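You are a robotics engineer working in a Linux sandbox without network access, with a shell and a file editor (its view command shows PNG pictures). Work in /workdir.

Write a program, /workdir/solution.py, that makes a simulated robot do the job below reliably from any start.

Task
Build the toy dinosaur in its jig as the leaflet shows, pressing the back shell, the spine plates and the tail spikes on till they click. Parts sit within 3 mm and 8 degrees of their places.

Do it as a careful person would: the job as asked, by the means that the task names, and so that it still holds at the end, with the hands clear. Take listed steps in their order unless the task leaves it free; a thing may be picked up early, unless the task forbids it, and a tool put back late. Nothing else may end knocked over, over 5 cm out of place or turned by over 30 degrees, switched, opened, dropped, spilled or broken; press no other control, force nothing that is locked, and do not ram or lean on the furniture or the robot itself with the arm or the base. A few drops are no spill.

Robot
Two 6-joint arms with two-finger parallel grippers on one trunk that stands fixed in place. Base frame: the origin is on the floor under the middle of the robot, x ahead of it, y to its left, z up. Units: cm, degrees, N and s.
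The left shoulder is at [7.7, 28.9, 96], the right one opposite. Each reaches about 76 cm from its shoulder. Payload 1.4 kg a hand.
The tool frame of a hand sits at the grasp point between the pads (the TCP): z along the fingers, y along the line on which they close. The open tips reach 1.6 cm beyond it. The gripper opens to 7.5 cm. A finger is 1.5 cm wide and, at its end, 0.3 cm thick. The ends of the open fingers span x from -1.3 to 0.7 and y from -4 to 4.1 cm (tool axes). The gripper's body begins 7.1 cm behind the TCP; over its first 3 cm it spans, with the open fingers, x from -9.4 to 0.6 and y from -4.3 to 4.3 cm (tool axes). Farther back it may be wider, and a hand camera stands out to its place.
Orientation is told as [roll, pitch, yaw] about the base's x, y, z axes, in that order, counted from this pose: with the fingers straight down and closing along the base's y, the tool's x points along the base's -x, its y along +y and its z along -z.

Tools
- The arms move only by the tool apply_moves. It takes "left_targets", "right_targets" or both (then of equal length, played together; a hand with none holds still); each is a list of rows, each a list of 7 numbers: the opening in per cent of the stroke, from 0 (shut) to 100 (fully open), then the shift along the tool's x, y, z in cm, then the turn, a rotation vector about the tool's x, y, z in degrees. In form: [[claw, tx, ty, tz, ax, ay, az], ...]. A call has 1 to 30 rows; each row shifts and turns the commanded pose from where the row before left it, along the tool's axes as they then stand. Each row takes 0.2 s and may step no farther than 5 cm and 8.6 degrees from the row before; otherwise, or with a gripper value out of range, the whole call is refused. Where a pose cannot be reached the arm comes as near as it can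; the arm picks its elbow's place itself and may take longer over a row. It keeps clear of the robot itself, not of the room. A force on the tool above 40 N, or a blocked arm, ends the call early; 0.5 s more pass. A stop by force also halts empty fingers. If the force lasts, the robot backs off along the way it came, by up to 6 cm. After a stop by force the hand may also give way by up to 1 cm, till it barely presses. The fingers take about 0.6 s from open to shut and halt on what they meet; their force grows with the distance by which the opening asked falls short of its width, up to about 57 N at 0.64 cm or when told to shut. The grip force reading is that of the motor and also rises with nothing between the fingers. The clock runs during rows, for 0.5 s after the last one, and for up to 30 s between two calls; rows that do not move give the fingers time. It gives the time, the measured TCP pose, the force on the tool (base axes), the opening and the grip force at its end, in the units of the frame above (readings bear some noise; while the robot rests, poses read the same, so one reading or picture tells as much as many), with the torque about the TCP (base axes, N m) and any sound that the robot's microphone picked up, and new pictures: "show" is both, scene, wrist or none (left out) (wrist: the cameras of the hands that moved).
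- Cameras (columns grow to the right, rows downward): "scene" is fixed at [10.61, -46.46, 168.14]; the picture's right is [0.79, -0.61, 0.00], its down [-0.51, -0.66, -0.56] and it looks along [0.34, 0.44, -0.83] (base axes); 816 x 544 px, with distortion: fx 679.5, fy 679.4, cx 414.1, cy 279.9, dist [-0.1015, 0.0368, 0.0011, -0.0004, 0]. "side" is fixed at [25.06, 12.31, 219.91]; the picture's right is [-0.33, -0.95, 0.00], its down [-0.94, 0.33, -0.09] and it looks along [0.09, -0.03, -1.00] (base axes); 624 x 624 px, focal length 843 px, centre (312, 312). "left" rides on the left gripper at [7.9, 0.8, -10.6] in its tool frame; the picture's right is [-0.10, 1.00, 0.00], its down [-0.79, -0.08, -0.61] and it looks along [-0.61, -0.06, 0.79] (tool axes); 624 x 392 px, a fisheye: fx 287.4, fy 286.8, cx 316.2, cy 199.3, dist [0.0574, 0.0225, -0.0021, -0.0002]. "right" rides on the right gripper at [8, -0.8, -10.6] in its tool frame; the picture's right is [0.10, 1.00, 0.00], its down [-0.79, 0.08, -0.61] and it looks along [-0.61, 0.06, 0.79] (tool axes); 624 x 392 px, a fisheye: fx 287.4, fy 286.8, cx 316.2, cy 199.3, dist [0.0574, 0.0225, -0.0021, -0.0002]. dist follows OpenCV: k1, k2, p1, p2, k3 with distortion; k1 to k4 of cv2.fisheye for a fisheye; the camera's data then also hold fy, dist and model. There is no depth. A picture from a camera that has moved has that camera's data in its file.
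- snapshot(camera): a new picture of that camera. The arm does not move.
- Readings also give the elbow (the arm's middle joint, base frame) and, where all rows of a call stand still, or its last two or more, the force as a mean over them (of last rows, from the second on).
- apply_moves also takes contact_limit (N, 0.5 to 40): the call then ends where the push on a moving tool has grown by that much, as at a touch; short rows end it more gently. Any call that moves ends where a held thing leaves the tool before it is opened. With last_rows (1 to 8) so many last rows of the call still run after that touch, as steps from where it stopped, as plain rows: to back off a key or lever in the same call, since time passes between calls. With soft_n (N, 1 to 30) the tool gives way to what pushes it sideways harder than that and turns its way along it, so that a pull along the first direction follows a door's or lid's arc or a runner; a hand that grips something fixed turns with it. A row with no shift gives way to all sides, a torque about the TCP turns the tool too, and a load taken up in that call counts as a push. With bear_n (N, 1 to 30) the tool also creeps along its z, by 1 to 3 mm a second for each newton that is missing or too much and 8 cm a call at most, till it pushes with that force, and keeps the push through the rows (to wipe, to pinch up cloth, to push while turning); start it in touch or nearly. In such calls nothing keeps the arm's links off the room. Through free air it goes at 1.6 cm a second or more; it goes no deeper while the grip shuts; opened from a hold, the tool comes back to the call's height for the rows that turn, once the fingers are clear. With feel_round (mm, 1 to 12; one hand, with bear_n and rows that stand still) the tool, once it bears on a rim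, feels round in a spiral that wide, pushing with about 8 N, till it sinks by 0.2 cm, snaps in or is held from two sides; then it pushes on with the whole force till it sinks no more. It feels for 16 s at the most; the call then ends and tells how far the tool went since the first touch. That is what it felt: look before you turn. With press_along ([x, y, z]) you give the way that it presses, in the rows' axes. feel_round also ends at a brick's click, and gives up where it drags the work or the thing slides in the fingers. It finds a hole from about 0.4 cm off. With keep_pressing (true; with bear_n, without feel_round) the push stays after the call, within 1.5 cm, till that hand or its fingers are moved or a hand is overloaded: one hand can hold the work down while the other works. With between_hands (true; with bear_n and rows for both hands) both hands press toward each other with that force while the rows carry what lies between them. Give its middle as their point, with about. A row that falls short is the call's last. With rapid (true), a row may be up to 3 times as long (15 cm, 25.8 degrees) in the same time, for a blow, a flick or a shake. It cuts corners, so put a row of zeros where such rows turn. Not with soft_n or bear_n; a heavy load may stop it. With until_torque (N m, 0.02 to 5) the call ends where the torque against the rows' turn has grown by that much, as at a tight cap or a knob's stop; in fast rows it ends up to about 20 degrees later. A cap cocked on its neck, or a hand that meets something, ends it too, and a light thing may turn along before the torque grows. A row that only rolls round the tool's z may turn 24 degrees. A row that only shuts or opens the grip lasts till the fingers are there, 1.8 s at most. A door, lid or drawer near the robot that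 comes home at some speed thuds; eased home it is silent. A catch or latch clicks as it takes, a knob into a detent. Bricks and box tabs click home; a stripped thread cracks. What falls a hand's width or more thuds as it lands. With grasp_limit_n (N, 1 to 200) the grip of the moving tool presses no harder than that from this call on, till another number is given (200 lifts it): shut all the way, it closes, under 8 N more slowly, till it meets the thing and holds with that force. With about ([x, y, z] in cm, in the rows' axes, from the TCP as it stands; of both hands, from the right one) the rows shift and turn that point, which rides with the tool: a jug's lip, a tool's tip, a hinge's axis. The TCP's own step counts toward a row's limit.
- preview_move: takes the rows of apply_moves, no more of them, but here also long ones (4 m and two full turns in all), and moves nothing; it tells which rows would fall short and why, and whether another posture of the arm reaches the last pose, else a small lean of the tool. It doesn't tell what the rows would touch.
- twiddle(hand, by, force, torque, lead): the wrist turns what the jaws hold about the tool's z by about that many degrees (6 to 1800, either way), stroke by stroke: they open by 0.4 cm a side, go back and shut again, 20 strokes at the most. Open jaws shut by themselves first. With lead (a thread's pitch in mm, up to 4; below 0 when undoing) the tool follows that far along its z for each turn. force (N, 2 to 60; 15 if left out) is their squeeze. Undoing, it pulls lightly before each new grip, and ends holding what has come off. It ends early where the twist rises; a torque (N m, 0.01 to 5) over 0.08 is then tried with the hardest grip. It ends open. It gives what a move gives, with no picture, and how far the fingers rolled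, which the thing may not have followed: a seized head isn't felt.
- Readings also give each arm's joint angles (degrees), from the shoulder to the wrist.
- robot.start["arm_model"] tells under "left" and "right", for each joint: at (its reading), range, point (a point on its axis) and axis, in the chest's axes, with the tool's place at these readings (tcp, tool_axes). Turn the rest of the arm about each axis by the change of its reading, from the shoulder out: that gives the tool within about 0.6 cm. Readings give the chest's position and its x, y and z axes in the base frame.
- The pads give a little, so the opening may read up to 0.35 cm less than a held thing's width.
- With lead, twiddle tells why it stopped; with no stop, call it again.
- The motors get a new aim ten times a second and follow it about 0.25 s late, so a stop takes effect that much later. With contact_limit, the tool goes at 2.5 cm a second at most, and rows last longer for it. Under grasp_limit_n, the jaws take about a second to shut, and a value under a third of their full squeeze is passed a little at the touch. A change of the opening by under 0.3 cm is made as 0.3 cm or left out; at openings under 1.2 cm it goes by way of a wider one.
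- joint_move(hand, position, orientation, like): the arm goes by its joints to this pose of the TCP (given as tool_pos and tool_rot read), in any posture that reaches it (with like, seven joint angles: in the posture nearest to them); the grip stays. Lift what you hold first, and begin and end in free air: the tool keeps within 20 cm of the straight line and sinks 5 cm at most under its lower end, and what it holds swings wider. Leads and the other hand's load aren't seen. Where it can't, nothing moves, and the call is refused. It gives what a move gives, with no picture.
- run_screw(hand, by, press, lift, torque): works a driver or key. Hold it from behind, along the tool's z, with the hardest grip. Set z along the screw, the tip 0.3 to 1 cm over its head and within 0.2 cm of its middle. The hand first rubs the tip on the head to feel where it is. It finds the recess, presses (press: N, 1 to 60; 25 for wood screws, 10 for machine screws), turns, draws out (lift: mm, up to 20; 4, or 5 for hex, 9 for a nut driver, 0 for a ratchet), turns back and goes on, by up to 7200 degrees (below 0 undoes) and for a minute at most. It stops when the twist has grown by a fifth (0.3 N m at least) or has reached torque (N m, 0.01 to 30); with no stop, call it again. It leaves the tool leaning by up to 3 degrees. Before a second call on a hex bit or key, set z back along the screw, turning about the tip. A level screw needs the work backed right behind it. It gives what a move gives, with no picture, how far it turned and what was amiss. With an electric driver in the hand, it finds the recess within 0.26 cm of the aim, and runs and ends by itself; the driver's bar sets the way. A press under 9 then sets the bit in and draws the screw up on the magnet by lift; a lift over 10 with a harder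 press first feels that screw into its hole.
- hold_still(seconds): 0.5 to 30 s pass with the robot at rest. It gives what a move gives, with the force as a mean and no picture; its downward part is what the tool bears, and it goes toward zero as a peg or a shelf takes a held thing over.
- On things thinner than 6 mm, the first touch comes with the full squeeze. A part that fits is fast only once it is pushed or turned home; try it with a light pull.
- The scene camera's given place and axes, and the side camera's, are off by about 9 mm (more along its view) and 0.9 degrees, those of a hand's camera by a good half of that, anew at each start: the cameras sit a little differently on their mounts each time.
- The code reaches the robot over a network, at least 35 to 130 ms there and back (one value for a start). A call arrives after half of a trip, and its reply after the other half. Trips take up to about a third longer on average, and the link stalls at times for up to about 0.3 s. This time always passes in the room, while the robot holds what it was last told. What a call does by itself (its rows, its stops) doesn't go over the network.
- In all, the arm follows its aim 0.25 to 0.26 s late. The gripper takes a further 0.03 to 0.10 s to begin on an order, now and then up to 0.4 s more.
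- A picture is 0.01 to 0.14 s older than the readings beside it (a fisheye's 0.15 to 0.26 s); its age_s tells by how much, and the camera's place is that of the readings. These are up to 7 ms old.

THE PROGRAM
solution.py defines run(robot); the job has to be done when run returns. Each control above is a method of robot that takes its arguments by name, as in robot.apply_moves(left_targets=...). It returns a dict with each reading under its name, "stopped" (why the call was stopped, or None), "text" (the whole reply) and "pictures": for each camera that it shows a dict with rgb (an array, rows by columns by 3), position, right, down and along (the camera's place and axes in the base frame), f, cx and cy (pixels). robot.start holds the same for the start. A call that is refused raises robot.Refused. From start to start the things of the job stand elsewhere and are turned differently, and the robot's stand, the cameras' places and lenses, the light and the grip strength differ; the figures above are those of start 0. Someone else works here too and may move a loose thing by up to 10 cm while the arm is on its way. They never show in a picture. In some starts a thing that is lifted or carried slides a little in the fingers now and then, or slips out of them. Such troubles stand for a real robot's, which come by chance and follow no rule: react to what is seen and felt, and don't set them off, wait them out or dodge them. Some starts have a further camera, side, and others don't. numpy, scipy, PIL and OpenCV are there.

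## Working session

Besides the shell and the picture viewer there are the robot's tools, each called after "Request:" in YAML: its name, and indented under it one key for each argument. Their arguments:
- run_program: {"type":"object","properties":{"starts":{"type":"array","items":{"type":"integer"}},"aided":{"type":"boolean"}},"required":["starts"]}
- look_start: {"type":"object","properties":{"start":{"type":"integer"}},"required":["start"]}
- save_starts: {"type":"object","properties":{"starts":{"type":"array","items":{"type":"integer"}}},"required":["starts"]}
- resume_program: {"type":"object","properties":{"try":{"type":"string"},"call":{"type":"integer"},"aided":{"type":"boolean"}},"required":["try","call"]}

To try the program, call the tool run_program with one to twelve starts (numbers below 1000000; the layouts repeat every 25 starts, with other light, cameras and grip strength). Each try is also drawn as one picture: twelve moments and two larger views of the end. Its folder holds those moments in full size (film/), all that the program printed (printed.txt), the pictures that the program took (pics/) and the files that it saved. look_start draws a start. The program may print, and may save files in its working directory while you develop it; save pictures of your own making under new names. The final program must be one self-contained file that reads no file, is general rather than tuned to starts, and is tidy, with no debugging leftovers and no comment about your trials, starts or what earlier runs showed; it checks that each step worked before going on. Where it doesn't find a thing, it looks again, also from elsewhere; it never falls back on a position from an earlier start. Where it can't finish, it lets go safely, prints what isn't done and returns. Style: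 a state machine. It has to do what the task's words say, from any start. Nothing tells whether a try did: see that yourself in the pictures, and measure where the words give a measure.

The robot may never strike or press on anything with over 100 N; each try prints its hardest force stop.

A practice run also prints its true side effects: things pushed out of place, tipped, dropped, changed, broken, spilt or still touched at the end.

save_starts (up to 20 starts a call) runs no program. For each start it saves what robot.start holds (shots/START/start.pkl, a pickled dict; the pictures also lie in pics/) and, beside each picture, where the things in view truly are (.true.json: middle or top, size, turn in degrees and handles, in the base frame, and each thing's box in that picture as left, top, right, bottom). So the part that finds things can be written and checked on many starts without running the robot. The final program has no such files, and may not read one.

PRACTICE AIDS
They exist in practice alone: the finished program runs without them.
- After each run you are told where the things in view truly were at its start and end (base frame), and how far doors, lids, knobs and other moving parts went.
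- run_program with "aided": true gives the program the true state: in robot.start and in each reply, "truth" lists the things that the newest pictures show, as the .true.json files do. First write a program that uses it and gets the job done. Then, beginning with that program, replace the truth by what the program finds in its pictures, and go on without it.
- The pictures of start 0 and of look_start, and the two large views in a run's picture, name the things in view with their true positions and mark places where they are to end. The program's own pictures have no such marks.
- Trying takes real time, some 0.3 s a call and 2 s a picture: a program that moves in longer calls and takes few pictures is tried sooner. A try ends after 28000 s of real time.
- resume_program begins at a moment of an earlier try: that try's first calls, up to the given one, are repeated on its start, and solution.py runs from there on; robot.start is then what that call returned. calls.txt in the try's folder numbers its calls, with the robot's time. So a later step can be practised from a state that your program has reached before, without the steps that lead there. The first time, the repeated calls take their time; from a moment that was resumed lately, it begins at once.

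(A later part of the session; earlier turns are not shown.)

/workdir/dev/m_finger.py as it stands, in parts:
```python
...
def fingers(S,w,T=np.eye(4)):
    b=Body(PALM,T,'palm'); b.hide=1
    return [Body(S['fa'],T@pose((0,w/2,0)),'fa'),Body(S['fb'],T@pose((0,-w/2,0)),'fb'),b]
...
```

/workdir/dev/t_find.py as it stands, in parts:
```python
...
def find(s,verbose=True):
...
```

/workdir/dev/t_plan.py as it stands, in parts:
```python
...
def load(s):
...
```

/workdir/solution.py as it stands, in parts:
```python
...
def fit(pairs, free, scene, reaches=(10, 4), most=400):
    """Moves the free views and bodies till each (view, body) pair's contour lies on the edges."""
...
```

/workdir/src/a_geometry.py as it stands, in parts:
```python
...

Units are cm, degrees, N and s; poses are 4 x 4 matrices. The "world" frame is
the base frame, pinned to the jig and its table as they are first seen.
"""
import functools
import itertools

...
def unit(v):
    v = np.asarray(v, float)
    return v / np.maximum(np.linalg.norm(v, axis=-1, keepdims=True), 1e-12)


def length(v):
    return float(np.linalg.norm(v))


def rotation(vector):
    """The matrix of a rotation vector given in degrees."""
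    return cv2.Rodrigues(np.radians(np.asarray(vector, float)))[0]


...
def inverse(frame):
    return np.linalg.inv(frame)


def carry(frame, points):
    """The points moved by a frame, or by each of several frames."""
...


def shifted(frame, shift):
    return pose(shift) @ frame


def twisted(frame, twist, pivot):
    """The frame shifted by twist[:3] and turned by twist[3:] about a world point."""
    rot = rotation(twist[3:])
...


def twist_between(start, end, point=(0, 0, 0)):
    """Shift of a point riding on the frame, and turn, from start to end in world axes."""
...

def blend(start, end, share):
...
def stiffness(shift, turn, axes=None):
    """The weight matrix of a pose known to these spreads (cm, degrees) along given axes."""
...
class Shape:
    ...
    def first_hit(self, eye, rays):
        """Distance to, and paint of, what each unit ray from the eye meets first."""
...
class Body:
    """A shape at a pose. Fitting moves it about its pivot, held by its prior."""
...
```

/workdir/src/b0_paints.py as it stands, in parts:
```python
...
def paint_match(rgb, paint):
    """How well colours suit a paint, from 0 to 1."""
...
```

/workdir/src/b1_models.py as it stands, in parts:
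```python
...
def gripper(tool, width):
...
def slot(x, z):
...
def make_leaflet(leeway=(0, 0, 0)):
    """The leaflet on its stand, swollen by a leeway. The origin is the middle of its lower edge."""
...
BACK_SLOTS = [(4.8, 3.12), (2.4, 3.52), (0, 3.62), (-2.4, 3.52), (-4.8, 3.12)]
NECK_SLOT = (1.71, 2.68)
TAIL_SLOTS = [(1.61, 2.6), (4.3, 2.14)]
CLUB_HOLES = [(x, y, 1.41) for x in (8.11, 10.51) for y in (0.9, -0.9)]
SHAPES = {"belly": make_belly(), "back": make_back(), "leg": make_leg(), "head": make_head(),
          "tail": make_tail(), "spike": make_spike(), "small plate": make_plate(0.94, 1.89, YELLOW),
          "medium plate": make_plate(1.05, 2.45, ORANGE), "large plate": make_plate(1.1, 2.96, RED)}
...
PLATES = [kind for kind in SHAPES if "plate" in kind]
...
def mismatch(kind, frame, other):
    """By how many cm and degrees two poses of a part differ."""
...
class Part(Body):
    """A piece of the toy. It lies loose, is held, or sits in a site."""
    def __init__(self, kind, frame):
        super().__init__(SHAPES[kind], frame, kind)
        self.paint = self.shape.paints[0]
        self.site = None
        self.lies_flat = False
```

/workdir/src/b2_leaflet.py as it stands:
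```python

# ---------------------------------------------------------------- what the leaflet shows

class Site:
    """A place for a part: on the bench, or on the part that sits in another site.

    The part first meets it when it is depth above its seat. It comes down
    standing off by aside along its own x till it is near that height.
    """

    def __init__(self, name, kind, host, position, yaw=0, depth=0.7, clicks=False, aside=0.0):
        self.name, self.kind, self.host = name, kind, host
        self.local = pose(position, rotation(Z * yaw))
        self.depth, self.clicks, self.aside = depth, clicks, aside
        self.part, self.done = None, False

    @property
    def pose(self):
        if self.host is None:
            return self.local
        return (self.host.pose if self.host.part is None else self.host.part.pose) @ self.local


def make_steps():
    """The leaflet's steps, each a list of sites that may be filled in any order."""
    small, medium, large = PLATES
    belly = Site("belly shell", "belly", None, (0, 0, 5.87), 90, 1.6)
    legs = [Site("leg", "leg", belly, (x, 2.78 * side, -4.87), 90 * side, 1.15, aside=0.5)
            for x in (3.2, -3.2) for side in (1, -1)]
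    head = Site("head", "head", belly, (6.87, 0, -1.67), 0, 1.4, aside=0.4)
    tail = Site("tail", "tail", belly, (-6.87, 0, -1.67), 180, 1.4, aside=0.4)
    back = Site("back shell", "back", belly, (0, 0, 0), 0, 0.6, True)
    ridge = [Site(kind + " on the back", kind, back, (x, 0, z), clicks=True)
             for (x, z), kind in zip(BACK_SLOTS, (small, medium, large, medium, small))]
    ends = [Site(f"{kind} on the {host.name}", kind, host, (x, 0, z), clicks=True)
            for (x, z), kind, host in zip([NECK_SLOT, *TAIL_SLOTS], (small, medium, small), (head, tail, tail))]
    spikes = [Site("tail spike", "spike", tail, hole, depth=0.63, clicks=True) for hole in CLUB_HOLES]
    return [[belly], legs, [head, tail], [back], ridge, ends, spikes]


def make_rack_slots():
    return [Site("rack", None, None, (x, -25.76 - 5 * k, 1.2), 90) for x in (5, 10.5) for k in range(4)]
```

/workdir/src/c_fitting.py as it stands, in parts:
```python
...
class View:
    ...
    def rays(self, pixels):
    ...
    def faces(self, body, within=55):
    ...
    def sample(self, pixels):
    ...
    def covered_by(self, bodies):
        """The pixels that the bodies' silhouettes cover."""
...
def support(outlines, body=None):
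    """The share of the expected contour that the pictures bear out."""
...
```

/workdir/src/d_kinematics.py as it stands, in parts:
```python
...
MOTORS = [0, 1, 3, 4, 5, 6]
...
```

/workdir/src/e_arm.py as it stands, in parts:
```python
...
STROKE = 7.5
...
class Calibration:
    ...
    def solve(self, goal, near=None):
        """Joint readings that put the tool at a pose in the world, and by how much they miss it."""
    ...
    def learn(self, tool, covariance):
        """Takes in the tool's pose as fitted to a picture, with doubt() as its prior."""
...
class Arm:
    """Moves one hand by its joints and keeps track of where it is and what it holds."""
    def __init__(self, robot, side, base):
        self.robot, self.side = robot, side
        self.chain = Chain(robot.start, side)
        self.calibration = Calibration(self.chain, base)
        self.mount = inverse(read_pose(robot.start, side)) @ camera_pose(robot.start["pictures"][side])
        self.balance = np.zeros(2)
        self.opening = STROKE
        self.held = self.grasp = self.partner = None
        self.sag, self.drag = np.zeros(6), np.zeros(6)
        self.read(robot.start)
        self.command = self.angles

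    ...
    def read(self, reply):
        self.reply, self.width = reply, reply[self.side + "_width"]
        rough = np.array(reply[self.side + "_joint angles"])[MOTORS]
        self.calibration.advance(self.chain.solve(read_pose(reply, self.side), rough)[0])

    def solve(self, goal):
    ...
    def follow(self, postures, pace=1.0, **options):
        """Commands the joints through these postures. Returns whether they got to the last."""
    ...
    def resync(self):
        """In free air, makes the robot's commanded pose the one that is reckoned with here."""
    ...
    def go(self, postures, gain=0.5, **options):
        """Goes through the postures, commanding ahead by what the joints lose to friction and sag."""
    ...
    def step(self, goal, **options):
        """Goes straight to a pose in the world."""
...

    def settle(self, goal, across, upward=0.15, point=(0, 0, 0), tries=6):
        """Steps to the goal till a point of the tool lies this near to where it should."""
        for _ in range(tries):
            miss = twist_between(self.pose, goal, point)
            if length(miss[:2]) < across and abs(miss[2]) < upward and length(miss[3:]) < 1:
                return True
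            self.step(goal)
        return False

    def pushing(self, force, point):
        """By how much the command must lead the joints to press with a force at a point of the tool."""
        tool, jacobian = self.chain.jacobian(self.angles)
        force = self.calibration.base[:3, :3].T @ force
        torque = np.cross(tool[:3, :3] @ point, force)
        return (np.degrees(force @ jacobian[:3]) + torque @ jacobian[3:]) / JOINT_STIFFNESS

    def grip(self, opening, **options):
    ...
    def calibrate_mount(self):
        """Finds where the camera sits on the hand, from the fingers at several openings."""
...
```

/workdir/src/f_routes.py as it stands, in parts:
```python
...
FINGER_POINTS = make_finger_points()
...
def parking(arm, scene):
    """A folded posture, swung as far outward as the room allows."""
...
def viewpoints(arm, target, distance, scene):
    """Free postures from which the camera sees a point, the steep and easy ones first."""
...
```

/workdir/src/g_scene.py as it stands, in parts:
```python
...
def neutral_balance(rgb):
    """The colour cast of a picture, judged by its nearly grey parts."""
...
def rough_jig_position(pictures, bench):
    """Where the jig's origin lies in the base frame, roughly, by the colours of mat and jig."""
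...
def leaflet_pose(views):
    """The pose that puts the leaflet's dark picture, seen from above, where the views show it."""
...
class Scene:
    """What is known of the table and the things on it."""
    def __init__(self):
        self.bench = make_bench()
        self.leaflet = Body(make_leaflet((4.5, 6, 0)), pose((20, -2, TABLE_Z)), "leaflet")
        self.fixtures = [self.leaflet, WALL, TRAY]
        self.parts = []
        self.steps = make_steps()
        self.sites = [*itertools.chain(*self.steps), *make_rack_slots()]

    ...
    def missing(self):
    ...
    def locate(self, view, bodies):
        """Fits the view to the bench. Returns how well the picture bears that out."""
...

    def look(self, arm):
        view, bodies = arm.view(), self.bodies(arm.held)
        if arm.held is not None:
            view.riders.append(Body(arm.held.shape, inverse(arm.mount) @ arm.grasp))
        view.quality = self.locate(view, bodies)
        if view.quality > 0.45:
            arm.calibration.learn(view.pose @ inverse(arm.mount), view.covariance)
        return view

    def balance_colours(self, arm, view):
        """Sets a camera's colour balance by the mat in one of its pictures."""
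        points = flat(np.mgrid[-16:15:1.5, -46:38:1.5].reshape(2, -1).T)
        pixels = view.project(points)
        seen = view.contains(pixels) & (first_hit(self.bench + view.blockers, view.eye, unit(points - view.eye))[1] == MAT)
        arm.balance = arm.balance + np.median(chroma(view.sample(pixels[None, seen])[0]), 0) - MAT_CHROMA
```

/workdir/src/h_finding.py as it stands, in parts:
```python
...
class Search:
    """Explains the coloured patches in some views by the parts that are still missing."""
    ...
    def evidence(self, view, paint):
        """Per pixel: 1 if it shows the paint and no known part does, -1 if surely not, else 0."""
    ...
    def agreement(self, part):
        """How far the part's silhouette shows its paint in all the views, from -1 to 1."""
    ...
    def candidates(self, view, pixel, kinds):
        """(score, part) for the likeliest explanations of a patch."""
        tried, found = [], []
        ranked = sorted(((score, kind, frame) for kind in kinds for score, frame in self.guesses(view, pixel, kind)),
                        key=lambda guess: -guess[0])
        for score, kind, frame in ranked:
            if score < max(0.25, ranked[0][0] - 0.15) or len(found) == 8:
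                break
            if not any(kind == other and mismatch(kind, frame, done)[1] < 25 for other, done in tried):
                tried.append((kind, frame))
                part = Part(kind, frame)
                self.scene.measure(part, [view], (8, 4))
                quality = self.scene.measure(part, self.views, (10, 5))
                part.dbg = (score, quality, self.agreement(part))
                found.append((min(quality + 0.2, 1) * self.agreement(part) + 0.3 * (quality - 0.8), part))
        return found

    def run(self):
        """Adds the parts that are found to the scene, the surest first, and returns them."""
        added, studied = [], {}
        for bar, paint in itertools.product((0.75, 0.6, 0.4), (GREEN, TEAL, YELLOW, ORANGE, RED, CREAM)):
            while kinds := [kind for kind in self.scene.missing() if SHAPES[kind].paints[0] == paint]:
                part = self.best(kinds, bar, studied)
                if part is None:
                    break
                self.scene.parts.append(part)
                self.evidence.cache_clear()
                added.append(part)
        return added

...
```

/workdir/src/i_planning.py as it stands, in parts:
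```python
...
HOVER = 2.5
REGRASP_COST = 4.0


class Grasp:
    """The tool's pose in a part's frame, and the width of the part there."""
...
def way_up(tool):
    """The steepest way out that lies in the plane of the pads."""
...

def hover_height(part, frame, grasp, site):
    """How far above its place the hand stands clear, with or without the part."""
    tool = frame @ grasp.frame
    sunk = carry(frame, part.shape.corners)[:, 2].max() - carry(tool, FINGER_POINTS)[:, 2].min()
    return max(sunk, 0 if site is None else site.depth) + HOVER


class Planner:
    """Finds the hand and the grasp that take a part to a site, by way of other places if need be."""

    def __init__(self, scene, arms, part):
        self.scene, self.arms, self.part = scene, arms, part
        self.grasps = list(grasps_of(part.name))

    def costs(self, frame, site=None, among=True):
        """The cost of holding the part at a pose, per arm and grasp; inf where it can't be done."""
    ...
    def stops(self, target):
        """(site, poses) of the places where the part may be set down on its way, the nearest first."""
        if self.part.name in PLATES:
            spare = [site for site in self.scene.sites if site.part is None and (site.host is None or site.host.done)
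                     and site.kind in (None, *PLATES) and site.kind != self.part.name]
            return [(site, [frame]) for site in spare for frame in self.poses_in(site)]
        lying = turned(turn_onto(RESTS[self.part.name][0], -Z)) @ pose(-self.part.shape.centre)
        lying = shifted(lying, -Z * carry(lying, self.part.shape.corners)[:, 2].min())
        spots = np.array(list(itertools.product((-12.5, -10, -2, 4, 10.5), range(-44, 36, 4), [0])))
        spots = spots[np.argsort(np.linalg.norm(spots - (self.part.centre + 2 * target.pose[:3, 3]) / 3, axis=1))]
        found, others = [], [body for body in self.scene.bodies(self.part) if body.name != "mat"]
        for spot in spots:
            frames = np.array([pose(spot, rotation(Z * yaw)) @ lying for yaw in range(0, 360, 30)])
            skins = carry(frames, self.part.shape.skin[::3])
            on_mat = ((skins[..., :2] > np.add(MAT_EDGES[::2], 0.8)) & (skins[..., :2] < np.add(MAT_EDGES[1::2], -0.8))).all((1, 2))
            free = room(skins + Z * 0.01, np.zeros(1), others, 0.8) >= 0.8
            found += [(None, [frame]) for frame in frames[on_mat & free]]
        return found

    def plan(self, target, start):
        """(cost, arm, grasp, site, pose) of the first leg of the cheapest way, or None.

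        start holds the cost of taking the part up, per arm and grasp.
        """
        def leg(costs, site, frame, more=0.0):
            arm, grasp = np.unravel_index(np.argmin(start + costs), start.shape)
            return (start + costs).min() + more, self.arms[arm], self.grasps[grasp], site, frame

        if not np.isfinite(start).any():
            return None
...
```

```bash
cd /workdir && python3 - <<'E'
import re
p='src/b2_leaflet.py'
open(p,'w').write('''

# ---------------------------------------------------------------- what the leaflet shows

# Per kind of part, how it goes home: the point of it that has to be steered, the height over its seat at
# which it first meets the site, the height at which it is clear of everything there, and by how much it
# stands off along its own x in between.
Entry = collections.namedtuple("Entry", "key depth clear aside")
ENTRIES = {"belly": Entry((0, 0, -2), 0.6, 1.5, 0), "leg": Entry((-0.3, 0, 4.35), 1.15, 4.9, 0.6),
           "head": Entry((-0.3, 0, 1.05), 1.4, 1.7, 0.5), "tail": Entry((-0.3, 0, 1.05), 1.4, 1.7, 0.5),
           "back": Entry((0, 0, -0.6), 0.6, 1.0, 0), "spike": Entry((0, 0, -0.63), 0.63, 0.63, 0),
           **{kind: Entry((0, 0, -0.7), 0.7, 0.7, 0) for kind in PLATES}}


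class Site:
    """A place for a part: on the bench, or on the part that sits in another site."""

    def __init__(self, name, kind, host, position, yaw=0, clicks=False):
        self.name, self.kind, self.host, self.clicks = name, kind, host, clicks
        self.local = pose(position, rotation(Z * yaw))
        self.part, self.done = None, False

    @property
    def pose(self):
        if self.host is None:
            return self.local
        return (self.host.pose if self.host.part is None else self.host.part.pose) @ self.local


def make_steps():
    """The leaflet's steps, each a list of sites that may be filled in any order."""
    small, medium, large = PLATES
    belly = Site("belly shell", "belly", None, (0, 0, 5.87), 90)
    legs = [Site("leg", "leg", belly, (x, 2.75 * side, -4.87), 90 * side) for x in (3.2, -3.2) for side in (1, -1)]
    head = Site("head", "head", belly, (6.85, 0, -1.67))
    tail = Site("tail", "tail", belly, (-6.85, 0, -1.67), 180)
    back = Site("back shell", "back", belly, (0, 0, 0), clicks=True)
    ridge = [Site(kind + " on the back", kind, back, (x, 0, z), clicks=True)
             for (x, z), kind in zip(BACK_SLOTS, (small, medium, large, medium, small))]
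    ends = [Site(f"{kind} on the {host.name}", kind, host, (x, 0, z), clicks=True)
            for (x, z), kind, host in zip([NECK_SLOT, *TAIL_SLOTS], (small, medium, small), (head, tail, tail))]
    spikes = [Site("tail spike", "spike", tail, hole, clicks=True) for hole in CLUB_HOLES]
    return [[belly], legs, [head, tail], [back], ridge, ends, spikes]


def make_rack_slots():
    return [Site("rack", None, None, (x, -25.76 - 5 * k, 1.2), 90) for x in (5, 10.5) for k in range(4)]
''')
p='src/a_geometry.py'; s=open(p).read()
s=s.replace('import functools\n','import collections\nimport functools\n').replace('''The "world" frame is
the base frame, pinned to the jig and its table as they are first seen.''','''The "world" frame has
its origin on the mat under the jig's cradle, and the head end of the jig at +y.''')
open(p,'w').write(s)

p='src/b1_models.py'; s=open(p).read()
s=s.replace('''        self.site = None
        self.lies_flat = False
''','''        self.site = None
        self.lies_flat = False
        self.quality = 0.0

    def move_to(self, frame, site=None):
        if self.site is not None:
            self.site.part, self.site.done = None, False
        self.pose, self.site, self.lies_flat = frame, site, False
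        if site is not None:
            site.part = self
''')
open(p,'w').write(s)

p='src/g_scene.py'; s=open(p).read()
a=s.index('    def look(self, arm):'); b=s.index('    def balance_colours')
s=s[:a]+'''    def expectation(self, part):
        """The prior of a part's pose: its height and tilt follow from what it rests on."""
        if part.site is not None:
            seat = part.site.pose
            drift = twist_between(seat, part.pose, part.pivot) * [1, 1, 0, 0, 0, 1]
            return twisted(seat, drift, carry(seat, part.pivot)), stiffness([0.12, 0.12, 0.03], 1.5)
        if part.lies_flat:
            rest = min(self.resting(part), key=lambda frame: length(twist_between(frame, part.pose)[:3]))
            return rest, stiffness([0.4, 0.4, 0.015], [0.4, 0.4, 5])
        return part.pose, stiffness([0.3, 0.3, 0.08], 3)

    def look(self, arm, *parts):
        """Takes a picture, and corrects by it the poses of the hand and of these parts."""
        view, bodies = arm.view(), self.bodies(arm.held)
        if arm.held is not None:
            view.riders.append(Body(arm.held.shape, inverse(arm.mount) @ arm.grasp))
        view.quality = self.locate(view, bodies)
        before = [part.pose for part in parts]
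        for part in parts:
            part.prior = self.expectation(part)
            part.quality = support(fit([(view, part)], [part], bodies, (10, 5)))
        seen = [part for part in parts if part.quality > 0.4]
        if seen:
            outlines = fit([(view, body) for body in self.bench + seen], [view, *seen], bodies, (4, 3))
            view.quality = support(outlines)
        for part, frame in zip(parts, before):
            part.pose = part.pose if part in seen else frame
        prior = arm.pose  # dev
        if view.quality > 0.45:
            arm.calibration.learn(view.pose @ inverse(arm.mount), view.covariance)
        note(' look#%d %.2f' % (pictures(), view.quality), show(twist_between(prior, arm.pose)), *('| %s %.2f %s' % (p.name, p.quality, show(twist_between(f, p.pose, p.pivot))) for p, f in zip(parts, before)))  # dev
        return view

'''+s[b:]
open(p,'w').write(s)

p='src/h_finding.py'; s=open(p).read()
s=s.replace("                part.dbg = (score, quality, self.agreement(part))\n","")
s=re.sub(r"                    part.score = score;.*\n","                    part.score = score; part.rivals = [(p.name, round(s, 2)) for s, p in studied[key] if p is not part and (p.name != part.name or mismatch(p.name, p.pose, part.pose)[1] > 20)]  # dev\n",s)
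s=s.replace('''    def run(self):
        """Adds the parts that are found to the scene, the surest first, and returns them."""
        added, studied = [], {}
''','''    def racked(self):
        """Adds the plates that stand in the rack."""
        for site in self.scene.sites:
            plates = [Part(kind, site.pose) for kind in self.scene.missing() if kind in PLATES]
            if site.kind is None and site.part is None and plates:
                plate = max(plates, key=self.agreement)
                if self.agreement(plate) > 0.5:
                    plate.move_to(site.pose, site)
                    self.scene.parts.append(plate)
        self.evidence.cache_clear()

    def run(self):
        """Adds the parts that are found to the scene, the surest first, and returns the loose ones."""
        self.racked()
        added, studied = [], {}
''')
open(p,'w').write(s)

p='src/i_planning.py'; s=open(p).read()
a=s.index('def hover_height'); b=s.index('class Planner')
s=s[:a]+'''def sunk_depth(part, frame, tool):
    """How far the fingertips reach below the top of the part."""
    return carry(frame, part.shape.corners)[:, 2].max() - carry(tool, FINGER_POINTS)[:, 2].min()


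def hover_height(part, frame, grasp, site):
    """How far above its place the hand stands clear, with or without the part."""
    return max(sunk_depth(part, frame, frame @ grasp.frame), 0 if site is None else ENTRIES[part.name].clear) + HOVER


'''+s[b:]
s=s.replace('''        """(cost, arm, grasp, site, pose) of the first leg of the cheapest way, or None.
''','''        """The first move of the cheapest way, or None.
''').replace('''            return (start + costs).min() + more, self.arms[arm], self.grasps[grasp], site, frame
''','''            return Move((start + costs).min() + more, self.part, self.arms[arm], self.grasps[grasp], site, frame)
''').replace('''REGRASP_COST = 4.0
''','''REGRASP_COST = 4.0
Move = collections.namedtuple("Move", "cost part arm grasp site pose")
''')
open(p,'w').write(s)
E
cat > src/j_skills.py <<'E'


# ---------------------------------------------------------------- skills

FEELERS = [np.zeros(3)] * 2 + [radius * rotation(Z * angle) @ X for radius, turn in ((0.1, 0), (0.2, 30))
                               for angle in turn + np.array([0, 180, 120, 300, 60, 240])]
PRESSES = (6, 10, 14, 18, 22, 26, 30)


class Mishap(Exception):
    """Something did not go as planned."""


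class Hand:
    """The things that one arm does with parts, each checked by eye or by feel."""

    def __init__(self, arm, scene):
        self.arm, self.scene = arm, scene
        self.grip_width = self.glimpse = None

    def check(self, arrived):
        arm = self.arm
        if arm.held is not None and arm.width < min(0.5 * self.grip_width, self.grip_width - 0.15):
            raise Mishap(f"the {arm.held.name} slipped out")
        if not arrived:
            raise Mishap(arm.reply["stopped"] or "the arm found no way")

    def travel(self, angles):
        self.check(travel(self.arm, angles, self.scene))

    def slide(self, goal, stride=1.2):
        """Goes straight to a pose in short steps, each of which corrects the last."""
        start = self.arm.pose
        count = int(length(twist_between(start, goal)[:3]) / stride) + 1
        for k in range(count):
            self.check(self.arm.step(blend(start, goal, (k + 1) / count)))

    def settle(self, goal, across, upward=0.15, point=(0, 0, 0), tries=6):
        """Steps to the goal till a point of the tool lies this near to where it should."""
        for _ in range(tries):
            miss = twist_between(self.arm.pose, goal, point)
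            if length(miss[:2]) < across and abs(miss[2]) < upward and length(miss[3:]) < 1:
                return
            self.check(self.arm.step(goal))

    def rise(self, height):
        self.slide(shifted(self.arm.pose, way_up(self.arm.pose) * height), 1.5)

    def study(self, part):
        self.scene.look(self.arm, part)
        if part.quality < 0.4:
            raise Mishap(f"the {part.name} is not where it was")

    def in_hand(self, view):
        """The held part's pose in the tool's frame, as a picture shows it."""
        arm, tool = self.arm, view.pose @ inverse(self.arm.mount)
        part, view.riders = Part(arm.held.name, tool @ arm.grasp), gripper(inverse(arm.mount), arm.width)
        part.prior = (part.pose, stiffness([0.5, 0.04, 0.5], [1, 10, 1], tool[:3, :3]))
        quality = support(fit([(view, part)], [part], self.scene.bodies(arm.held), (12, 6, 3, 3)))
        return inverse(tool) @ part.pose, quality

    def watch_load(self, *parts):
        """Looks at these parts and at how the held one has slid in the fingers."""
        arm = self.arm
        glimpse, quality = self.in_hand(self.scene.look(arm, *parts))
        centre, sight = arm.held.shape.centre, unit(carry(glimpse, arm.held.shape.centre) - arm.mount[:3, 3])
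        slip = twist_between(self.glimpse, glimpse, centre)
        note('  held %.2f' % quality, show(slip), 'w', arm.width)  # dev
        if length(slip[:3]) < 0.25:
            slip[:3] -= sight * (slip[:3] @ sight)
        if quality > 0.3 and (length(slip[:3]) > 0.06 or length(slip[3:]) > 3):
            arm.grasp, self.glimpse = twisted(arm.grasp, slip, carry(arm.grasp, centre)), glimpse

    def take(self, part, grasp):
        """Picks a part up."""
        def above(height):
            tool = part.pose @ grasp.frame
            return shifted(tool, way_up(tool) * height)

        arm, hover = self.arm, hover_height(part, part.pose, grasp, part.site)
        near = sunk_depth(part, part.pose, above(0)) + 0.5
        arm.grip(grasp.opening)
        self.travel(arm.calibration.solve(above(hover))[0])
        self.study(part)
        self.slide(above(near), 2.0)
        self.settle(above(near), 0.15, 0.3)
        self.slide(above(0.4), 0.8)
        self.study(part)
        self.settle(above(0), 0.08, 0.08)
        note('  at grasp', show(twist_between(above(0), arm.pose)))  # dev
        arm.grip(0)
        note('  width', arm.width, 'of', grasp.width, 'force', arm.reply[arm.side + '_grasp_force'])  # dev
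        if not max(0.15, grasp.width - 0.6) < arm.width < grasp.width + 0.4:
            arm.grip(grasp.opening)
            raise Mishap(f"the fingers missed the {part.name}")
        view = self.scene.look(arm, part)
        arm.held, arm.grasp, self.grip_width = part, inverse(arm.pose) @ part.pose, arm.width
        self.glimpse, quality = self.in_hand(view)
        note('  grasp', show(twist_between(inverse(grasp.frame), arm.grasp, grasp.centre)), 'glimpse %.2f' % quality, show(twist_between(arm.grasp, self.glimpse, grasp.centre)))  # dev
        part.move_to(part.pose)
        self.rise(1.0)
        self.rise(hover - 1.0)
        self.watch_load()

    def relax(self, sag):
        """Stops pushing, and stays where it is."""
        self.arm.sag = sag.copy()
        self.check(self.arm.go([self.arm.angles], 0))

    def let_go(self, grasp, frame, site):
        arm, part = self.arm, self.arm.held
        arm.held = None
        part.move_to(frame, site)
        arm.grip(grasp.opening)
        self.rise(0.6)
        self.rise(hover_height(part, frame, grasp, site) - 0.6)

    def set_down(self, grasp, frame):
        """Puts the held part on the mat."""
        def above(height):
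            return shifted(frame, Z * height) @ inverse(arm.grasp)

        arm, part = self.arm, self.arm.held
        self.travel(arm.calibration.solve(above(hover_height(part, frame, grasp, None)))[0])
        self.watch_load()
        self.slide(above(0.6), 1.5)
        self.watch_load()
        self.settle(above(0.3), 0.2, 0.1)
        sag = arm.sag.copy()
        self.slide(above(-0.15), 0.16)
        note('  down', show(twist_between(above(0), arm.pose)))  # dev
        self.relax(sag)
        self.let_go(grasp, frame, None)
        part.lies_flat = True
        self.study(part)

    def insert(self, grasp, site):
        """Lowers the held part into a site, presses it home if it belongs there, and lets go."""
        def above(height, offset=(0, 0, 0)):
            return shifted(site.pose, Z * height + offset) @ inverse(arm.grasp)

        def miss():
            return twist_between(site.pose, arm.pose @ arm.grasp, entry.key)

        arm, part, entry = self.arm, self.arm.held, ENTRIES[self.arm.held.name]
        hosts = [] if site.host is None else [site.host.part]
        aside, near = site.pose[:3, 0] * entry.aside, entry.depth + 0.3
        self.travel(arm.calibration.solve(above(hover_height(part, site.pose, grasp, site), aside))[0])
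        self.watch_load(*hosts)
        self.slide(above(near + 0.4, aside))
        for offset in FEELERS:
            self.watch_load(*hosts)
            key, offset = carry(arm.grasp, entry.key), site.pose[:3, :3] @ offset
            self.settle(above(near, offset), 0.05, 0.1, key)
            sag, trace = arm.sag.copy(), [miss()]
            for height in np.arange(near - 0.15, -0.25, -0.15):
                self.check(arm.step(above(height, offset)))
                trace.append(miss())
                if miss()[2] > height + 0.4:
                    break
            note('  descent', ' '.join('%.0f,%.0f,%.0f' % tuple(10 * t[:3] * [10, 10, 1]) for t in trace), show(miss()))  # dev
            if miss()[2] < 0.3:
                break
            self.relax(sag)
            self.slide(above(near + 0.1, offset))
        else:
            raise Mishap(f"the {part.name} does not go in")
        self.relax(sag)
        clicked = site.clicks and site.kind == part.name and self.press(key)
        self.relax(sag)
        note('  seated', show(miss()))  # dev
        self.let_go(grasp, site.pose, site)
        self.study(part)
        site.done = site.kind == part.name and clicked == site.clicks

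    def press(self, point):
        """Presses down harder and harder till there is a click. Returns whether there was."""
        arm, resting = self.arm, self.arm.command
        start = arm.pose  # dev
        for force in PRESSES:
            self.check(arm.follow([resting + arm.pushing(-Z * force, point)] * 2))
            note('  press', force, show(twist_between(start, arm.pose, point)), arm.reply[arm.side + '_wrist_force'], arm.reply.get('heard'))  # dev
            if "click" in str(arm.reply.get("heard")):
                break
        clicked = "click" in str(arm.reply.get("heard"))
        self.check(arm.follow([resting] * 2))
        return clicked
E
cat > src/k_builder.py <<'E'


# ---------------------------------------------------------------- the state machine

SURVEY_SPOTS = [(-8, 12), (14, 12), (14, 36), (-8, 36), (-8, -12), (14, -12), (14, -36), (-8, -36)]


class Builder:
    """Each state is a method that does its share and returns the next state."""

    def __init__(self, robot):
        self.robot, self.scene = robot, Scene()
        jig = rough_jig_position([robot.start["pictures"][side] for side in ("left", "right")], self.scene.bench)
        self.arms = [Arm(robot, side, pose(-jig)) for side in ("left", "right")]
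        self.arms[0].partner, self.arms[1].partner = self.arms[::-1]
        self.hands = {arm: Hand(arm, self.scene) for arm in self.arms}
        self.views, self.move, self.target = [], None, None
        self.mishaps = 0

    def run(self, state):
        while state is not None:
            checkpoint(self, state)  # dev
            try:
                state = state()
            except (Mishap, self.robot.Refused) as mishap:
                note('MISHAP', mishap)  # dev
                self.mishaps += 1
                state = self.recover if self.mishaps < 4 else None

    def park(self, arm):
        posture = parking(arm, self.scene)
        if np.abs(arm.angles - posture).max() > 5:
            self.hands[arm].travel(posture)

    def look_at(self, point, distance):
        """A picture of a point, by the hand that gets the better one; or None."""
        options = [(cost + length(point - carry(arm.calibration.base, arm.chain.points[0])) / 10, k, angles)
                   for k, arm in enumerate(self.arms) for cost, angles in viewpoints(arm, point, distance, self.scene)[:1]]
        if not options:
            return None
        _, k, angles = min(options)
        arm = self.arms[k]
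        self.park(arm.partner)
        arm.grip(STROKE)
        self.hands[arm].travel(angles)
        return self.scene.look(arm)

    def prepare(self):
        for arm in self.arms:
            arm.balance = neutral_balance(self.robot.start["pictures"][arm.side]["rgb"])
            arm.resync()
            arm.calibrate_mount()
            arm.grip(STROKE)
            self.scene.balance_colours(arm, self.scene.look(arm))
            self.views.append(self.scene.look(arm))
        return self.survey

    def survey(self):
        for spot in SURVEY_SPOTS:
            self.views.append(self.look_at(np.r_[spot, 0], 29))
        self.views = [view for view in self.views if view is not None]
        frame = leaflet_pose(self.views)
        if frame is not None:
            self.scene.leaflet.pose, self.scene.leaflet.shape = frame, make_leaflet((0.6, 0.6, 0))
        Search(self.scene, self.views).run()
        self.views = []
        note('missing', self.scene.missing())  # dev
        return self.choose

    def choose(self):
        sites = next((todo for step in self.scene.steps if (todo := [site for site in step if not site.done])), None)
        if sites is None:
            return self.finish
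        for self.target in sites:
            parts = [part for part in self.scene.parts
                     if part.name == self.target.kind and not (part.site and part.site.done)]
            planners = [Planner(self.scene, self.arms, part) for part in parts]
            starts = [(planner, planner.costs(planner.part.pose, planner.part.site)) for planner in planners]
            for planner, start in sorted(starts, key=lambda pair: pair[1].min() - 5 * (pair[0].part is getattr(self.move, "part", None))):
                self.move = planner.plan(self.target, start)
                if self.move is not None:
                    note('PLAN', self.target.name, self.move.arm.side, 'cost %.1f' % self.move.cost, 'from', self.move.part.centre.round(1), 'to', self.move.site and self.move.site.name, self.move.pose[:3, 3].round(1), 'grasp', self.move.grasp.centre, self.move.grasp.frame[:3, :3].T.round(2).tolist()[::2])  # dev
                    return self.fetch
        return self.finish

    def fetch(self):
        move = self.move
        self.park(move.arm.partner)
        self.hands[move.arm].take(move.part, move.grasp)
        return self.deliver

    def deliver(self):
        move, hand = self.move, self.hands[self.move.arm]
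        if move.site is None:
            hand.set_down(move.grasp, move.pose)
        else:
            move.arm.grasp, hand.glimpse = (frame @ inverse(move.pose) @ move.site.pose for frame in (move.arm.grasp, hand.glimpse))
            hand.insert(Grasp(inverse(move.arm.grasp), move.grasp.width, move.grasp.centre), move.site)
        return self.choose

    def recover(self):
        return None

    def finish(self):
        for arm in self.arms:
            self.park(arm)
        todo = [site.name for step in self.scene.steps for site in step if not site.done]
        print("Not done: " + ", ".join(todo) if todo else "The dinosaur is built.")


def run(robot):
    builder = Builder(robot)
    builder.run(builder.prepare)
E
python3 - <<'E'
p='/workdir/src/e_arm.py'; s=open(p).read()
a=s.index('    def settle('); b=s.index('    def pushing')
s=s[:a]+s[b:]
open(p,'w').write(s)
E
cat > ex/zlog.py <<'E'


# ---- development harness (not part of the final program)
import pickle, time, traceback, os, glob, io
np.set_printoptions(precision=2, suppress=True, linewidth=200)
_run = run
class Recorder:
    def __init__(self, robot):
        self.robot, self.start, self.Refused = robot, robot.start, robot.Refused
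        self.file = open('replies.pkl', 'wb'); self.n = 0; self.pics = 0; self.log = open('log.txt', 'w'); self.time = 0
        pickle.dump(robot.start, self.file)
    def __getattr__(self, name):
        def call(**kw):
            try: reply = getattr(self.robot, name)(**kw)
            except self.Refused as e:
                pickle.dump((name, kw, str(e)), self.file); note('REFUSED', name, str(e)[:200]); raise
            self.n += 1; self.pics += len(reply.get('pictures', {})); self.time = reply.get('time')
            slim = dict(reply); slim['pictures'] = {k: {a: (cv2.imencode('.png', b, [cv2.IMWRITE_PNG_COMPRESSION, 1])[1] if a == 'rgb' else b) for a, b in p.items()} for k, p in reply.get('pictures', {}).items()}
            pickle.dump((name, kw, slim), self.file); self.file.flush()
            if reply.get('stopped') or reply.get('heard') or 'out of reach' in reply['text']:
                note('  !', name, reply.get('stopped'), reply.get('heard'), reply['text'][:reply['text'].find('time:')][:260].replace('\n', ' '))
            return reply
        return call
def note(*words):
    print('%d %.0fs' % (REC.n, REC.time or 0), *words, file=REC.log, flush=True)
def pictures(): return REC.n
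def show(t): return '[%s|%s]' % (' '.join('%.1f' % (10 * v) for v in t[:3]), ' '.join('%.1f' % v for v in t[3:]))
class Saver(pickle.Pickler):
    def persistent_id(self, o):
        if o is REC: return ('robot',)
        if isinstance(o, type) and globals().get(o.__name__) is o: return ('class', o.__name__)
        if isinstance(o, Shape):
            for k, v in SHAPES.items():
                if v is o: return ('shape', k)
        if isinstance(o, dict) and 'pictures' in o and 'text' in o: return ('reply', {k: v for k, v in o.items() if k != 'pictures'})
class Loader(pickle.Unpickler):
    def persistent_load(self, p):
        return REC if p[0] == 'robot' else globals()[p[1]] if p[0] == 'class' else SHAPES[p[1]] if p[0] == 'shape' else p[1]
def checkpoint(builder, state):
    note('STATE', state.__name__, 'cpu %.0f' % time.process_time())
    if state.__name__ in ('prepare', 'survey'): return
    with open('states.pkl', 'ab') as f:
        b = io.BytesIO(); Saver(b).dump(builder); pickle.dump((REC.n, REC.time, state.__name__, b.getvalue()), f)
def saved(path):
    with open(path, 'rb') as f:
        while True:
            try: yield pickle.load(f)
            except EOFError: return
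def run(robot):
    global REC
    REC = Recorder(robot); t0 = time.time()
    try:
        if robot.start['time'] > 0:
            REC.time = robot.start['time']
            for path in sorted(glob.glob('/workdir/runs/*/states.pkl'), key=os.path.getmtime)[::-1]:
                hit = [s for s in saved(path) if abs(s[1] - REC.time) < .06]
                if hit:
                    builder = Loader(io.BytesIO(hit[0][3])).load()
                    if any(np.abs(np.array(robot.start[a.side + '_joint angles'])[MOTORS] - a.angles).max() > 1 for a in builder.arms): continue
                    REC.n = hit[0][0]; builder.run(getattr(builder, hit[0][2])); break
            else: print('no checkpoint at', REC.time)
        else: _run(REC)
    except Exception: note(traceback.format_exc()); print(traceback.format_exc()[-600:])
    print('calls %d pics %d sim %.0f cpu %.0f wall %.0f' % (REC.n, REC.pics, REC.time or 0, time.process_time(), time.time() - t0))
E
cat >> dev/lib.py <<'E'
def note(*w): pass
def pictures(): return 0
def show(t): return '[%s|%s]' % (' '.join('%.1f' % (10 * v) for v in t[:3]), ' '.join('%.1f' % v for v in t[3:]))
def checkpoint(*a): pass
E
bash build.sh ex/zlog.py
```

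```text
2027 solution.py
```

Request:
run_program:
  starts: [26]

```text
start 26: the program ran to its end; ended at 84 s after 54 calls; force stops 0; side effects: none; picture: runs/015_start26/film.png
truly, at the start (base frame, cm): belly shell middle [32.0, 42.9, 74.1], turned 83.0 degrees; dinosaur leg middle [25.4, 45.1, 75.6], turned -37.0 degrees; dinosaur leg middle [40.0, 49.5, 74.8], turned -57.0 degrees; dinosaur leg middle [28.0, 22.4, 75.6], turned 172.0 degrees; dinosaur leg middle [54.6, 19.5, 75.6], turned -122.0 degrees; dinosaur head middle [28.9, -22.4, 74.1], turned -100.0 degrees; dinosaur tail middle [24.0, 0.7, 74.1], turned -80.0 degrees; back shell middle [59.6, 40.3, 74.2], turned 48.0 degrees; small spine plate middle [46.0, -21.0, 74.6], turned -90.0 degrees; medium spine plate middle [46.0, -31.0, 74.9], turned -90.0 degrees; large spine plate middle [51.5, -21.0, 75.2], turned -90.0 degrees; medium spine plate middle [46.0, -16.0, 74.9], turned -90.0 degrees; small spine plate middle [51.5, -16.0, 74.6], turned -90.0 degrees; medium spine plate middle [51.5, -26.0, 74.9], turned -90.0 degrees; small spine plate middle [46.0, -26.0, 74.6], turned -90.0 degrees; small spine plate middle [51.5, -31.0, 74.6], turned -90.0 degrees
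truly, at the end (base frame, cm): belly shell middle [30.7, 38.0, 74.1], turned 84.0 degrees; dinosaur leg middle [25.4, 45.1, 75.6], turned -37.0 degrees; dinosaur leg middle [40.0, 49.5, 74.8], turned -57.0 degrees; dinosaur leg middle [28.0, 22.4, 75.6], turned 172.0 degrees; dinosaur leg middle [54.6, 19.5, 75.6], turned -122.0 degrees; dinosaur head middle [28.9, -22.4, 74.1], turned -100.0 degrees; dinosaur tail middle [24.0, 0.7, 74.1], turned -80.0 degrees; back shell middle [59.6, 40.3, 74.2], turned 48.0 degrees; small spine plate middle [46.0, -21.0, 74.6], turned -90.0 degrees; medium spine plate middle [46.0, -31.0, 74.9], turned -90.0 degrees; large spine plate middle [51.5, -21.0, 75.2], turned -90.0 degrees; medium spine plate middle [46.0, -16.0, 74.9], turned -90.0 degrees; small spine plate middle [51.5, -16.0, 74.6], turned -90.0 degrees; medium spine plate middle [51.5, -26.0, 74.9], turned -90.0 degrees; small spine plate middle [46.0, -26.0, 74.6], turned -90.0 degrees; small spine plate middle [51.5, -31.0, 74.6], turned -90.0 degrees
calls 54 pics 21 sim 84 cpu 14 wall 76
```

```bash
cd /workdir && cat runs/015_start26/log.txt | cut -c1-200 && python3 - <<'E'
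p='/workdir/src/g_scene.py'; s=open(p).read()
s=s.replace('''        self.parts = []
''','''        self.parts, self.last_seen = [], []
''')
s=s.replace('''    def balance_colours''','''    def forget(self, part):
        self.last_seen.append(part.centre * [1, 1, 0])
        part.move_to(part.pose)
        self.parts.remove(part)

    def is_gone(self, view, part):
        """Whether a view plainly shows that a part is not where it was."""
        pixels = np.argwhere(cv2.erode(view.covered_by([part]), np.ones((3, 3))) & view.open_pixels)[:, ::-1]
        if len(pixels) < 60:
            return False
        pixels = pixels[::len(pixels) // 200 + 1]
        pixels = pixels[first_hit([part, *self.bodies(part)], view.eye, view.rays(pixels))[2] == 0]
        return len(pixels) > 40 and paint_match(view.sample(pixels[None])[0], part.paint).mean() < 0.2

    def review(self, view, *without):
        """Forgets the loose parts that have been moved. Returns whether there were any."""
        gone = [part for part in self.parts
                if part not in without and not part.fixed and view.faces(part, 35) and self.is_gone(view, part)]
        for part in gone:
            note('GONE', part.name, part.centre)  # dev
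            self.forget(part)
        return bool(gone)

    def balance_colours''')
open(p,'w').write(s)

p='/workdir/src/b1_models.py'; s=open(p).read()
s=s.replace('''    def move_to(self''','''    @property
    def fixed(self):
        return self.site is not None and self.site.done

    def move_to(self''')
open(p,'w').write(s)

p='/workdir/src/b2_leaflet.py'; s=open(p).read()
s=s.replace('''@ self.local

''','''@ self.local

    def takes(self, kind):
        """Whether a part of this kind can be put here now. Any plate stands in any slot."""
        fits = kind == self.kind or kind in PLATES and self.kind in (None, *PLATES)
        return fits and self.part is None and (self.host is None or self.host.done)

''')
open(p,'w').write(s)

p='/workdir/src/i_planning.py'; s=open(p).read()
s=s.replace('''            spare = [site for site in self.scene.sites if site.part is None and (site.host is None or site.host.done)
                     and site.kind in (None, *PLATES) and site.kind != self.part.name]
''','''            spare = [site for site in self.scene.sites if site.takes(self.part.name) and site.kind != self.part.name]
''')
open(p,'w').write(s)

p='/workdir/src/h_finding.py'; s=open(p).read()
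a=s.index('    def racked'); b=s.index('    def run(self)')
s=s[:a]+'''    def seated(self):
        """Adds the parts that stand in a site, as the plates do in their rack."""
        for site in self.scene.sites:
            parts = [Part(kind, site.pose) for kind in self.scene.missing() if site.takes(kind)]
            part = max(parts, key=self.agreement, default=None)
            if part is not None and self.agreement(part) > 0.6:
                part.move_to(site.pose, site)
                self.scene.parts.append(part)
                self.evidence.cache_clear()

'''+s[b:].replace('self.racked()','self.seated()')
open(p,'w').write(s)

p='/workdir/src/e_arm.py'; s=open(p).read()
s=s.replace('''        self.sag, self.drag = np.zeros(6), np.zeros(6)
''','''        self.sag, self.drag = np.zeros(6), np.zeros(6)
        self.clicks = 0
''').replace('''        rough = np.array(reply''','''        self.clicks += "click" in str(reply.get("heard"))
        rough = np.array(reply''')
open(p,'w').write(s)

p='/workdir/src/j_skills.py'; s=open(p).read()
s=s.replace('''    def check(self, arrived):
        arm = self.arm
        if arm.held is not None and arm.width < min(0.5 * self.grip_width, self.grip_width - 0.15):
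            raise Mishap(f"the {arm.held.name} slipped out")
        if not arrived:
            raise Mishap(arm.reply["stopped"] or "the arm found no way")
''','''    def check(self, arrived):
        arm, part = self.arm, self.arm.held
        if part is not None and arm.width < min(0.5 * self.grip_width, self.grip_width - 0.15):
            part.pose, arm.held = arm.pose @ arm.grasp, None
            self.scene.forget(part)
            raise Mishap(f"the {part.name} slipped out")
        if not arrived:
            raise Mishap(arm.reply["stopped"] or "the arm found no way")
''')
s=s.replace('''        self.scene.look(self.arm, part)
        if part.quality < 0.4:
            raise Mishap(f"the {part.name} is not where it was")
''','''        view = self.scene.look(self.arm, part)
        if part.quality < 0.4:
            self.scene.forget(part)
            raise Mishap(f"the {part.name} is not where it should be")
        return view
''')
s=s.replace('''        self.study(part)
        self.slide(above(near), 2.0)
''','''        if self.scene.review(self.study(part), part):
            raise Mishap("something has been moved")
        self.slide(above(near), 2.0)
''')
s=s.replace('''            arm.grip(grasp.opening)
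            raise Mishap(f"the fingers''','''            arm.grip(grasp.opening)
            self.scene.forget(part)
            raise Mishap(f"the fingers''')
s=s.replace('''        aside, near = site.pose[:3, 0] * entry.aside, entry.depth + 0.3
''','''        aside, near, arm.clicks = site.pose[:3, 0] * entry.aside, entry.depth + 0.3, 0
''')
s=s.replace('''            if "click" in str(arm.reply.get("heard")):
                break
        clicked = "click" in str(arm.reply.get("heard"))
        self.check(arm.follow([resting] * 2))
        return clicked
''','''            if arm.clicks:
                break
        self.check(arm.follow([resting] * 2))
        return arm.clicks > 0
''')
open(p,'w').write(s)

p='/workdir/src/k_builder.py'; s=open(p).read()
s=s.replace("self.recover if self.mishaps < 4 else None","self.recover if self.mishaps < 6 else None")
s=s.replace('''        self.views = []
        note('missing', self.scene.missing())  # dev
        return self.choose
''','''        self.views = []
        note('missing', self.scene.missing())  # dev
        return self.choose

    def search(self):
        """Looks for what is missing: round where it was last seen, then everywhere."""
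        spots = [spot + offset for spot in self.scene.last_seen for offset in ROUND_ABOUT] + [np.r_[s, 0] for s in SURVEY_SPOTS]
        self.scene.last_seen, views = [], []
        for spot in spots:
            view = self.look_at(spot, 24)
            if view is not None:
                self.scene.review(view)
                views.append(view)
                found = Search(self.scene, views[-4:]).run()
                note('found', [(p.name, p.centre.round(1), round(p.score, 2)) for p in found], 'missing', self.scene.missing())  # dev
            if not self.scene.missing():
                break
        return self.choose
''')
s=s.replace('''SURVEY_SPOTS =''','''ROUND_ABOUT = [0 * X, -8 * X, 8 * Y, 8 * X, -8 * Y]
SURVEY_SPOTS =''')
s=s.replace('''        for self.target in sites:
''','''        if self.scene.last_seen:
            return self.search
        for self.target in sites:
''').replace("not (part.site and part.site.done)","not part.fixed")
s=s.replace('''    def recover(self):
        return None
''','''    def recover(self):
        """Gets the hands clear after a mishap."""
        for arm, hand in self.hands.items():
            if arm.held is None and arm.opening == 0:
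                arm.grip(self.move.grasp.opening)
            if arm.pose[2, 3] < 14:
                hand.rise(4)
                arm.resync()
        return self.deliver if any(arm.held for arm in self.arms) else self.choose
''')
s=s.replace('''            move.arm.grasp, hand.glimpse = (frame @ inverse(move.pose) @ move.site.pose for frame in (move.arm.grasp, hand.glimpse))
''','''            move.arm.grasp, hand.glimpse = (frame @ inverse(move.pose) @ move.site.pose for frame in (move.arm.grasp, hand.glimpse))
            self.move = move._replace(pose=move.site.pose)
''')
open(p,'w').write(s)
E
bash build.sh ex/zlog.py
```

```text
0 0s STATE prepare cpu 0
11 11s  look#11 0.76 [-6.2 -3.6 3.5|-0.1 -1.9 1.9]
12 12s  look#12 0.74 [-0.0 0.0 -0.0|-0.0 -0.0 -0.0]
23 22s  look#23 0.69 [-7.4 -3.8 1.9|-1.6 -1.1 1.7]
24 23s  look#24 0.72 [-0.1 0.2 -0.0|-0.0 -0.0 -0.0]
24 23s STATE survey cpu 2
28 30s  look#28 0.71 [1.6 -0.7 0.7|0.1 -0.3 -0.1]
31 34s  look#31 0.80 [0.0 0.1 1.1|-0.1 0.2 -0.1]
34 39s  look#34 0.71 [-0.5 0.3 -1.3|0.0 0.0 0.0]
37 43s  look#37 0.71 [0.0 -0.6 -1.1|-0.2 -0.1 -0.0]
41 52s  look#41 0.75 [4.8 -3.0 2.7|-0.5 -0.2 0.1]
44 56s  look#44 0.77 [-0.8 -1.1 0.7|0.1 0.2 -0.1]
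47 61s  look#47 0.65 [1.0 -0.4 -1.3|-0.2 0.2 -0.1]
50 66s  look#50 0.76 [-1.4 -0.5 0.3|-0.1 0.1 0.1]
50 66s missing []
50 66s STATE choose cpu 13
50 66s PLAN belly shell left cost 0.0 from [-9.  33.2  1.3] to belly shell [0.  0.  5.9] grasp [ 0.   0.  -0.6] [[-1.0, 0.0, 0.0], [0.0, 0.0, -1.0]]
50 66s STATE fetch cpu 13
54 84s  look#54 0.92 [0.2 -0.6 -0.0|0.1 0.1 -0.1] | belly 0.05 [0.0 0.0 0.0|0.0 0.0 0.0]
54 84s MISHAP the belly is not where it was
54 84s STATE recover cpu 14
2090 solution.py
```

Request:
run_program:
  starts: [26]

```text
start 26: the program ran to its end; ended at 1184 s after 1301 calls; force stops 0; side effects: none; picture: runs/016_start26/film.png
truly, at the start (base frame, cm): belly shell middle [32.0, 42.9, 74.1], turned 83.0 degrees; dinosaur leg middle [25.4, 45.1, 75.6], turned -37.0 degrees; dinosaur leg middle [40.0, 49.5, 74.8], turned -57.0 degrees; dinosaur leg middle [28.0, 22.4, 75.6], turned 172.0 degrees; dinosaur leg middle [54.6, 19.5, 75.6], turned -122.0 degrees; dinosaur head middle [28.9, -22.4, 74.1], turned -100.0 degrees; dinosaur tail middle [24.0, 0.7, 74.1], turned -80.0 degrees; back shell middle [59.6, 40.3, 74.2], turned 48.0 degrees; small spine plate middle [46.0, -21.0, 74.6], turned -90.0 degrees; medium spine plate middle [46.0, -31.0, 74.9], turned -90.0 degrees; large spine plate middle [51.5, -21.0, 75.2], turned -90.0 degrees; medium spine plate middle [46.0, -16.0, 74.9], turned -90.0 degrees; small spine plate middle [51.5, -16.0, 74.6], turned -90.0 degrees; medium spine plate middle [51.5, -26.0, 74.9], turned -90.0 degrees; small spine plate middle [46.0, -26.0, 74.6], turned -90.0 degrees; small spine plate middle [51.5, -31.0, 74.6], turned -90.0 degrees
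truly, at the end (base frame, cm): belly shell middle [41.1, 9.9, 77.3], turned -89.0 degrees; dinosaur leg middle [44.3, 13.2, 76.7], turned -89.0 degrees; dinosaur leg middle [44.4, 6.8, 76.7], turned -89.0 degrees; dinosaur leg middle [37.7, 13.1, 76.7], turned 90.0 degrees; dinosaur leg middle [37.8, 6.7, 76.7], turned 89.0 degrees; dinosaur head middle [40.9, 20.3, 78.4], turned -88.0 degrees; dinosaur tail middle [41.2, -2.7, 78.3], turned -90.0 degrees; back shell middle [41.1, 9.9, 80.4], turned -88.0 degrees; small spine plate middle [46.0, -21.0, 74.6], turned -90.0 degrees; medium spine plate middle [46.0, -31.0, 74.9], turned -90.0 degrees; large spine plate middle [51.5, -21.0, 75.2], turned -90.0 degrees; medium spine plate middle [46.0, -16.0, 74.9], turned -90.0 degrees; small spine plate middle [51.5, -16.0, 74.6], turned -90.0 degrees; medium spine plate middle [51.5, -26.0, 74.9], turned -90.0 degrees; small spine plate middle [46.0, -26.0, 74.6], turned -90.0 degrees; small spine plate middle [51.5, -31.0, 74.6], turned -90.0 degrees
calls 1301 pics 149 sim 1184 cpu 64 wall 1410
```

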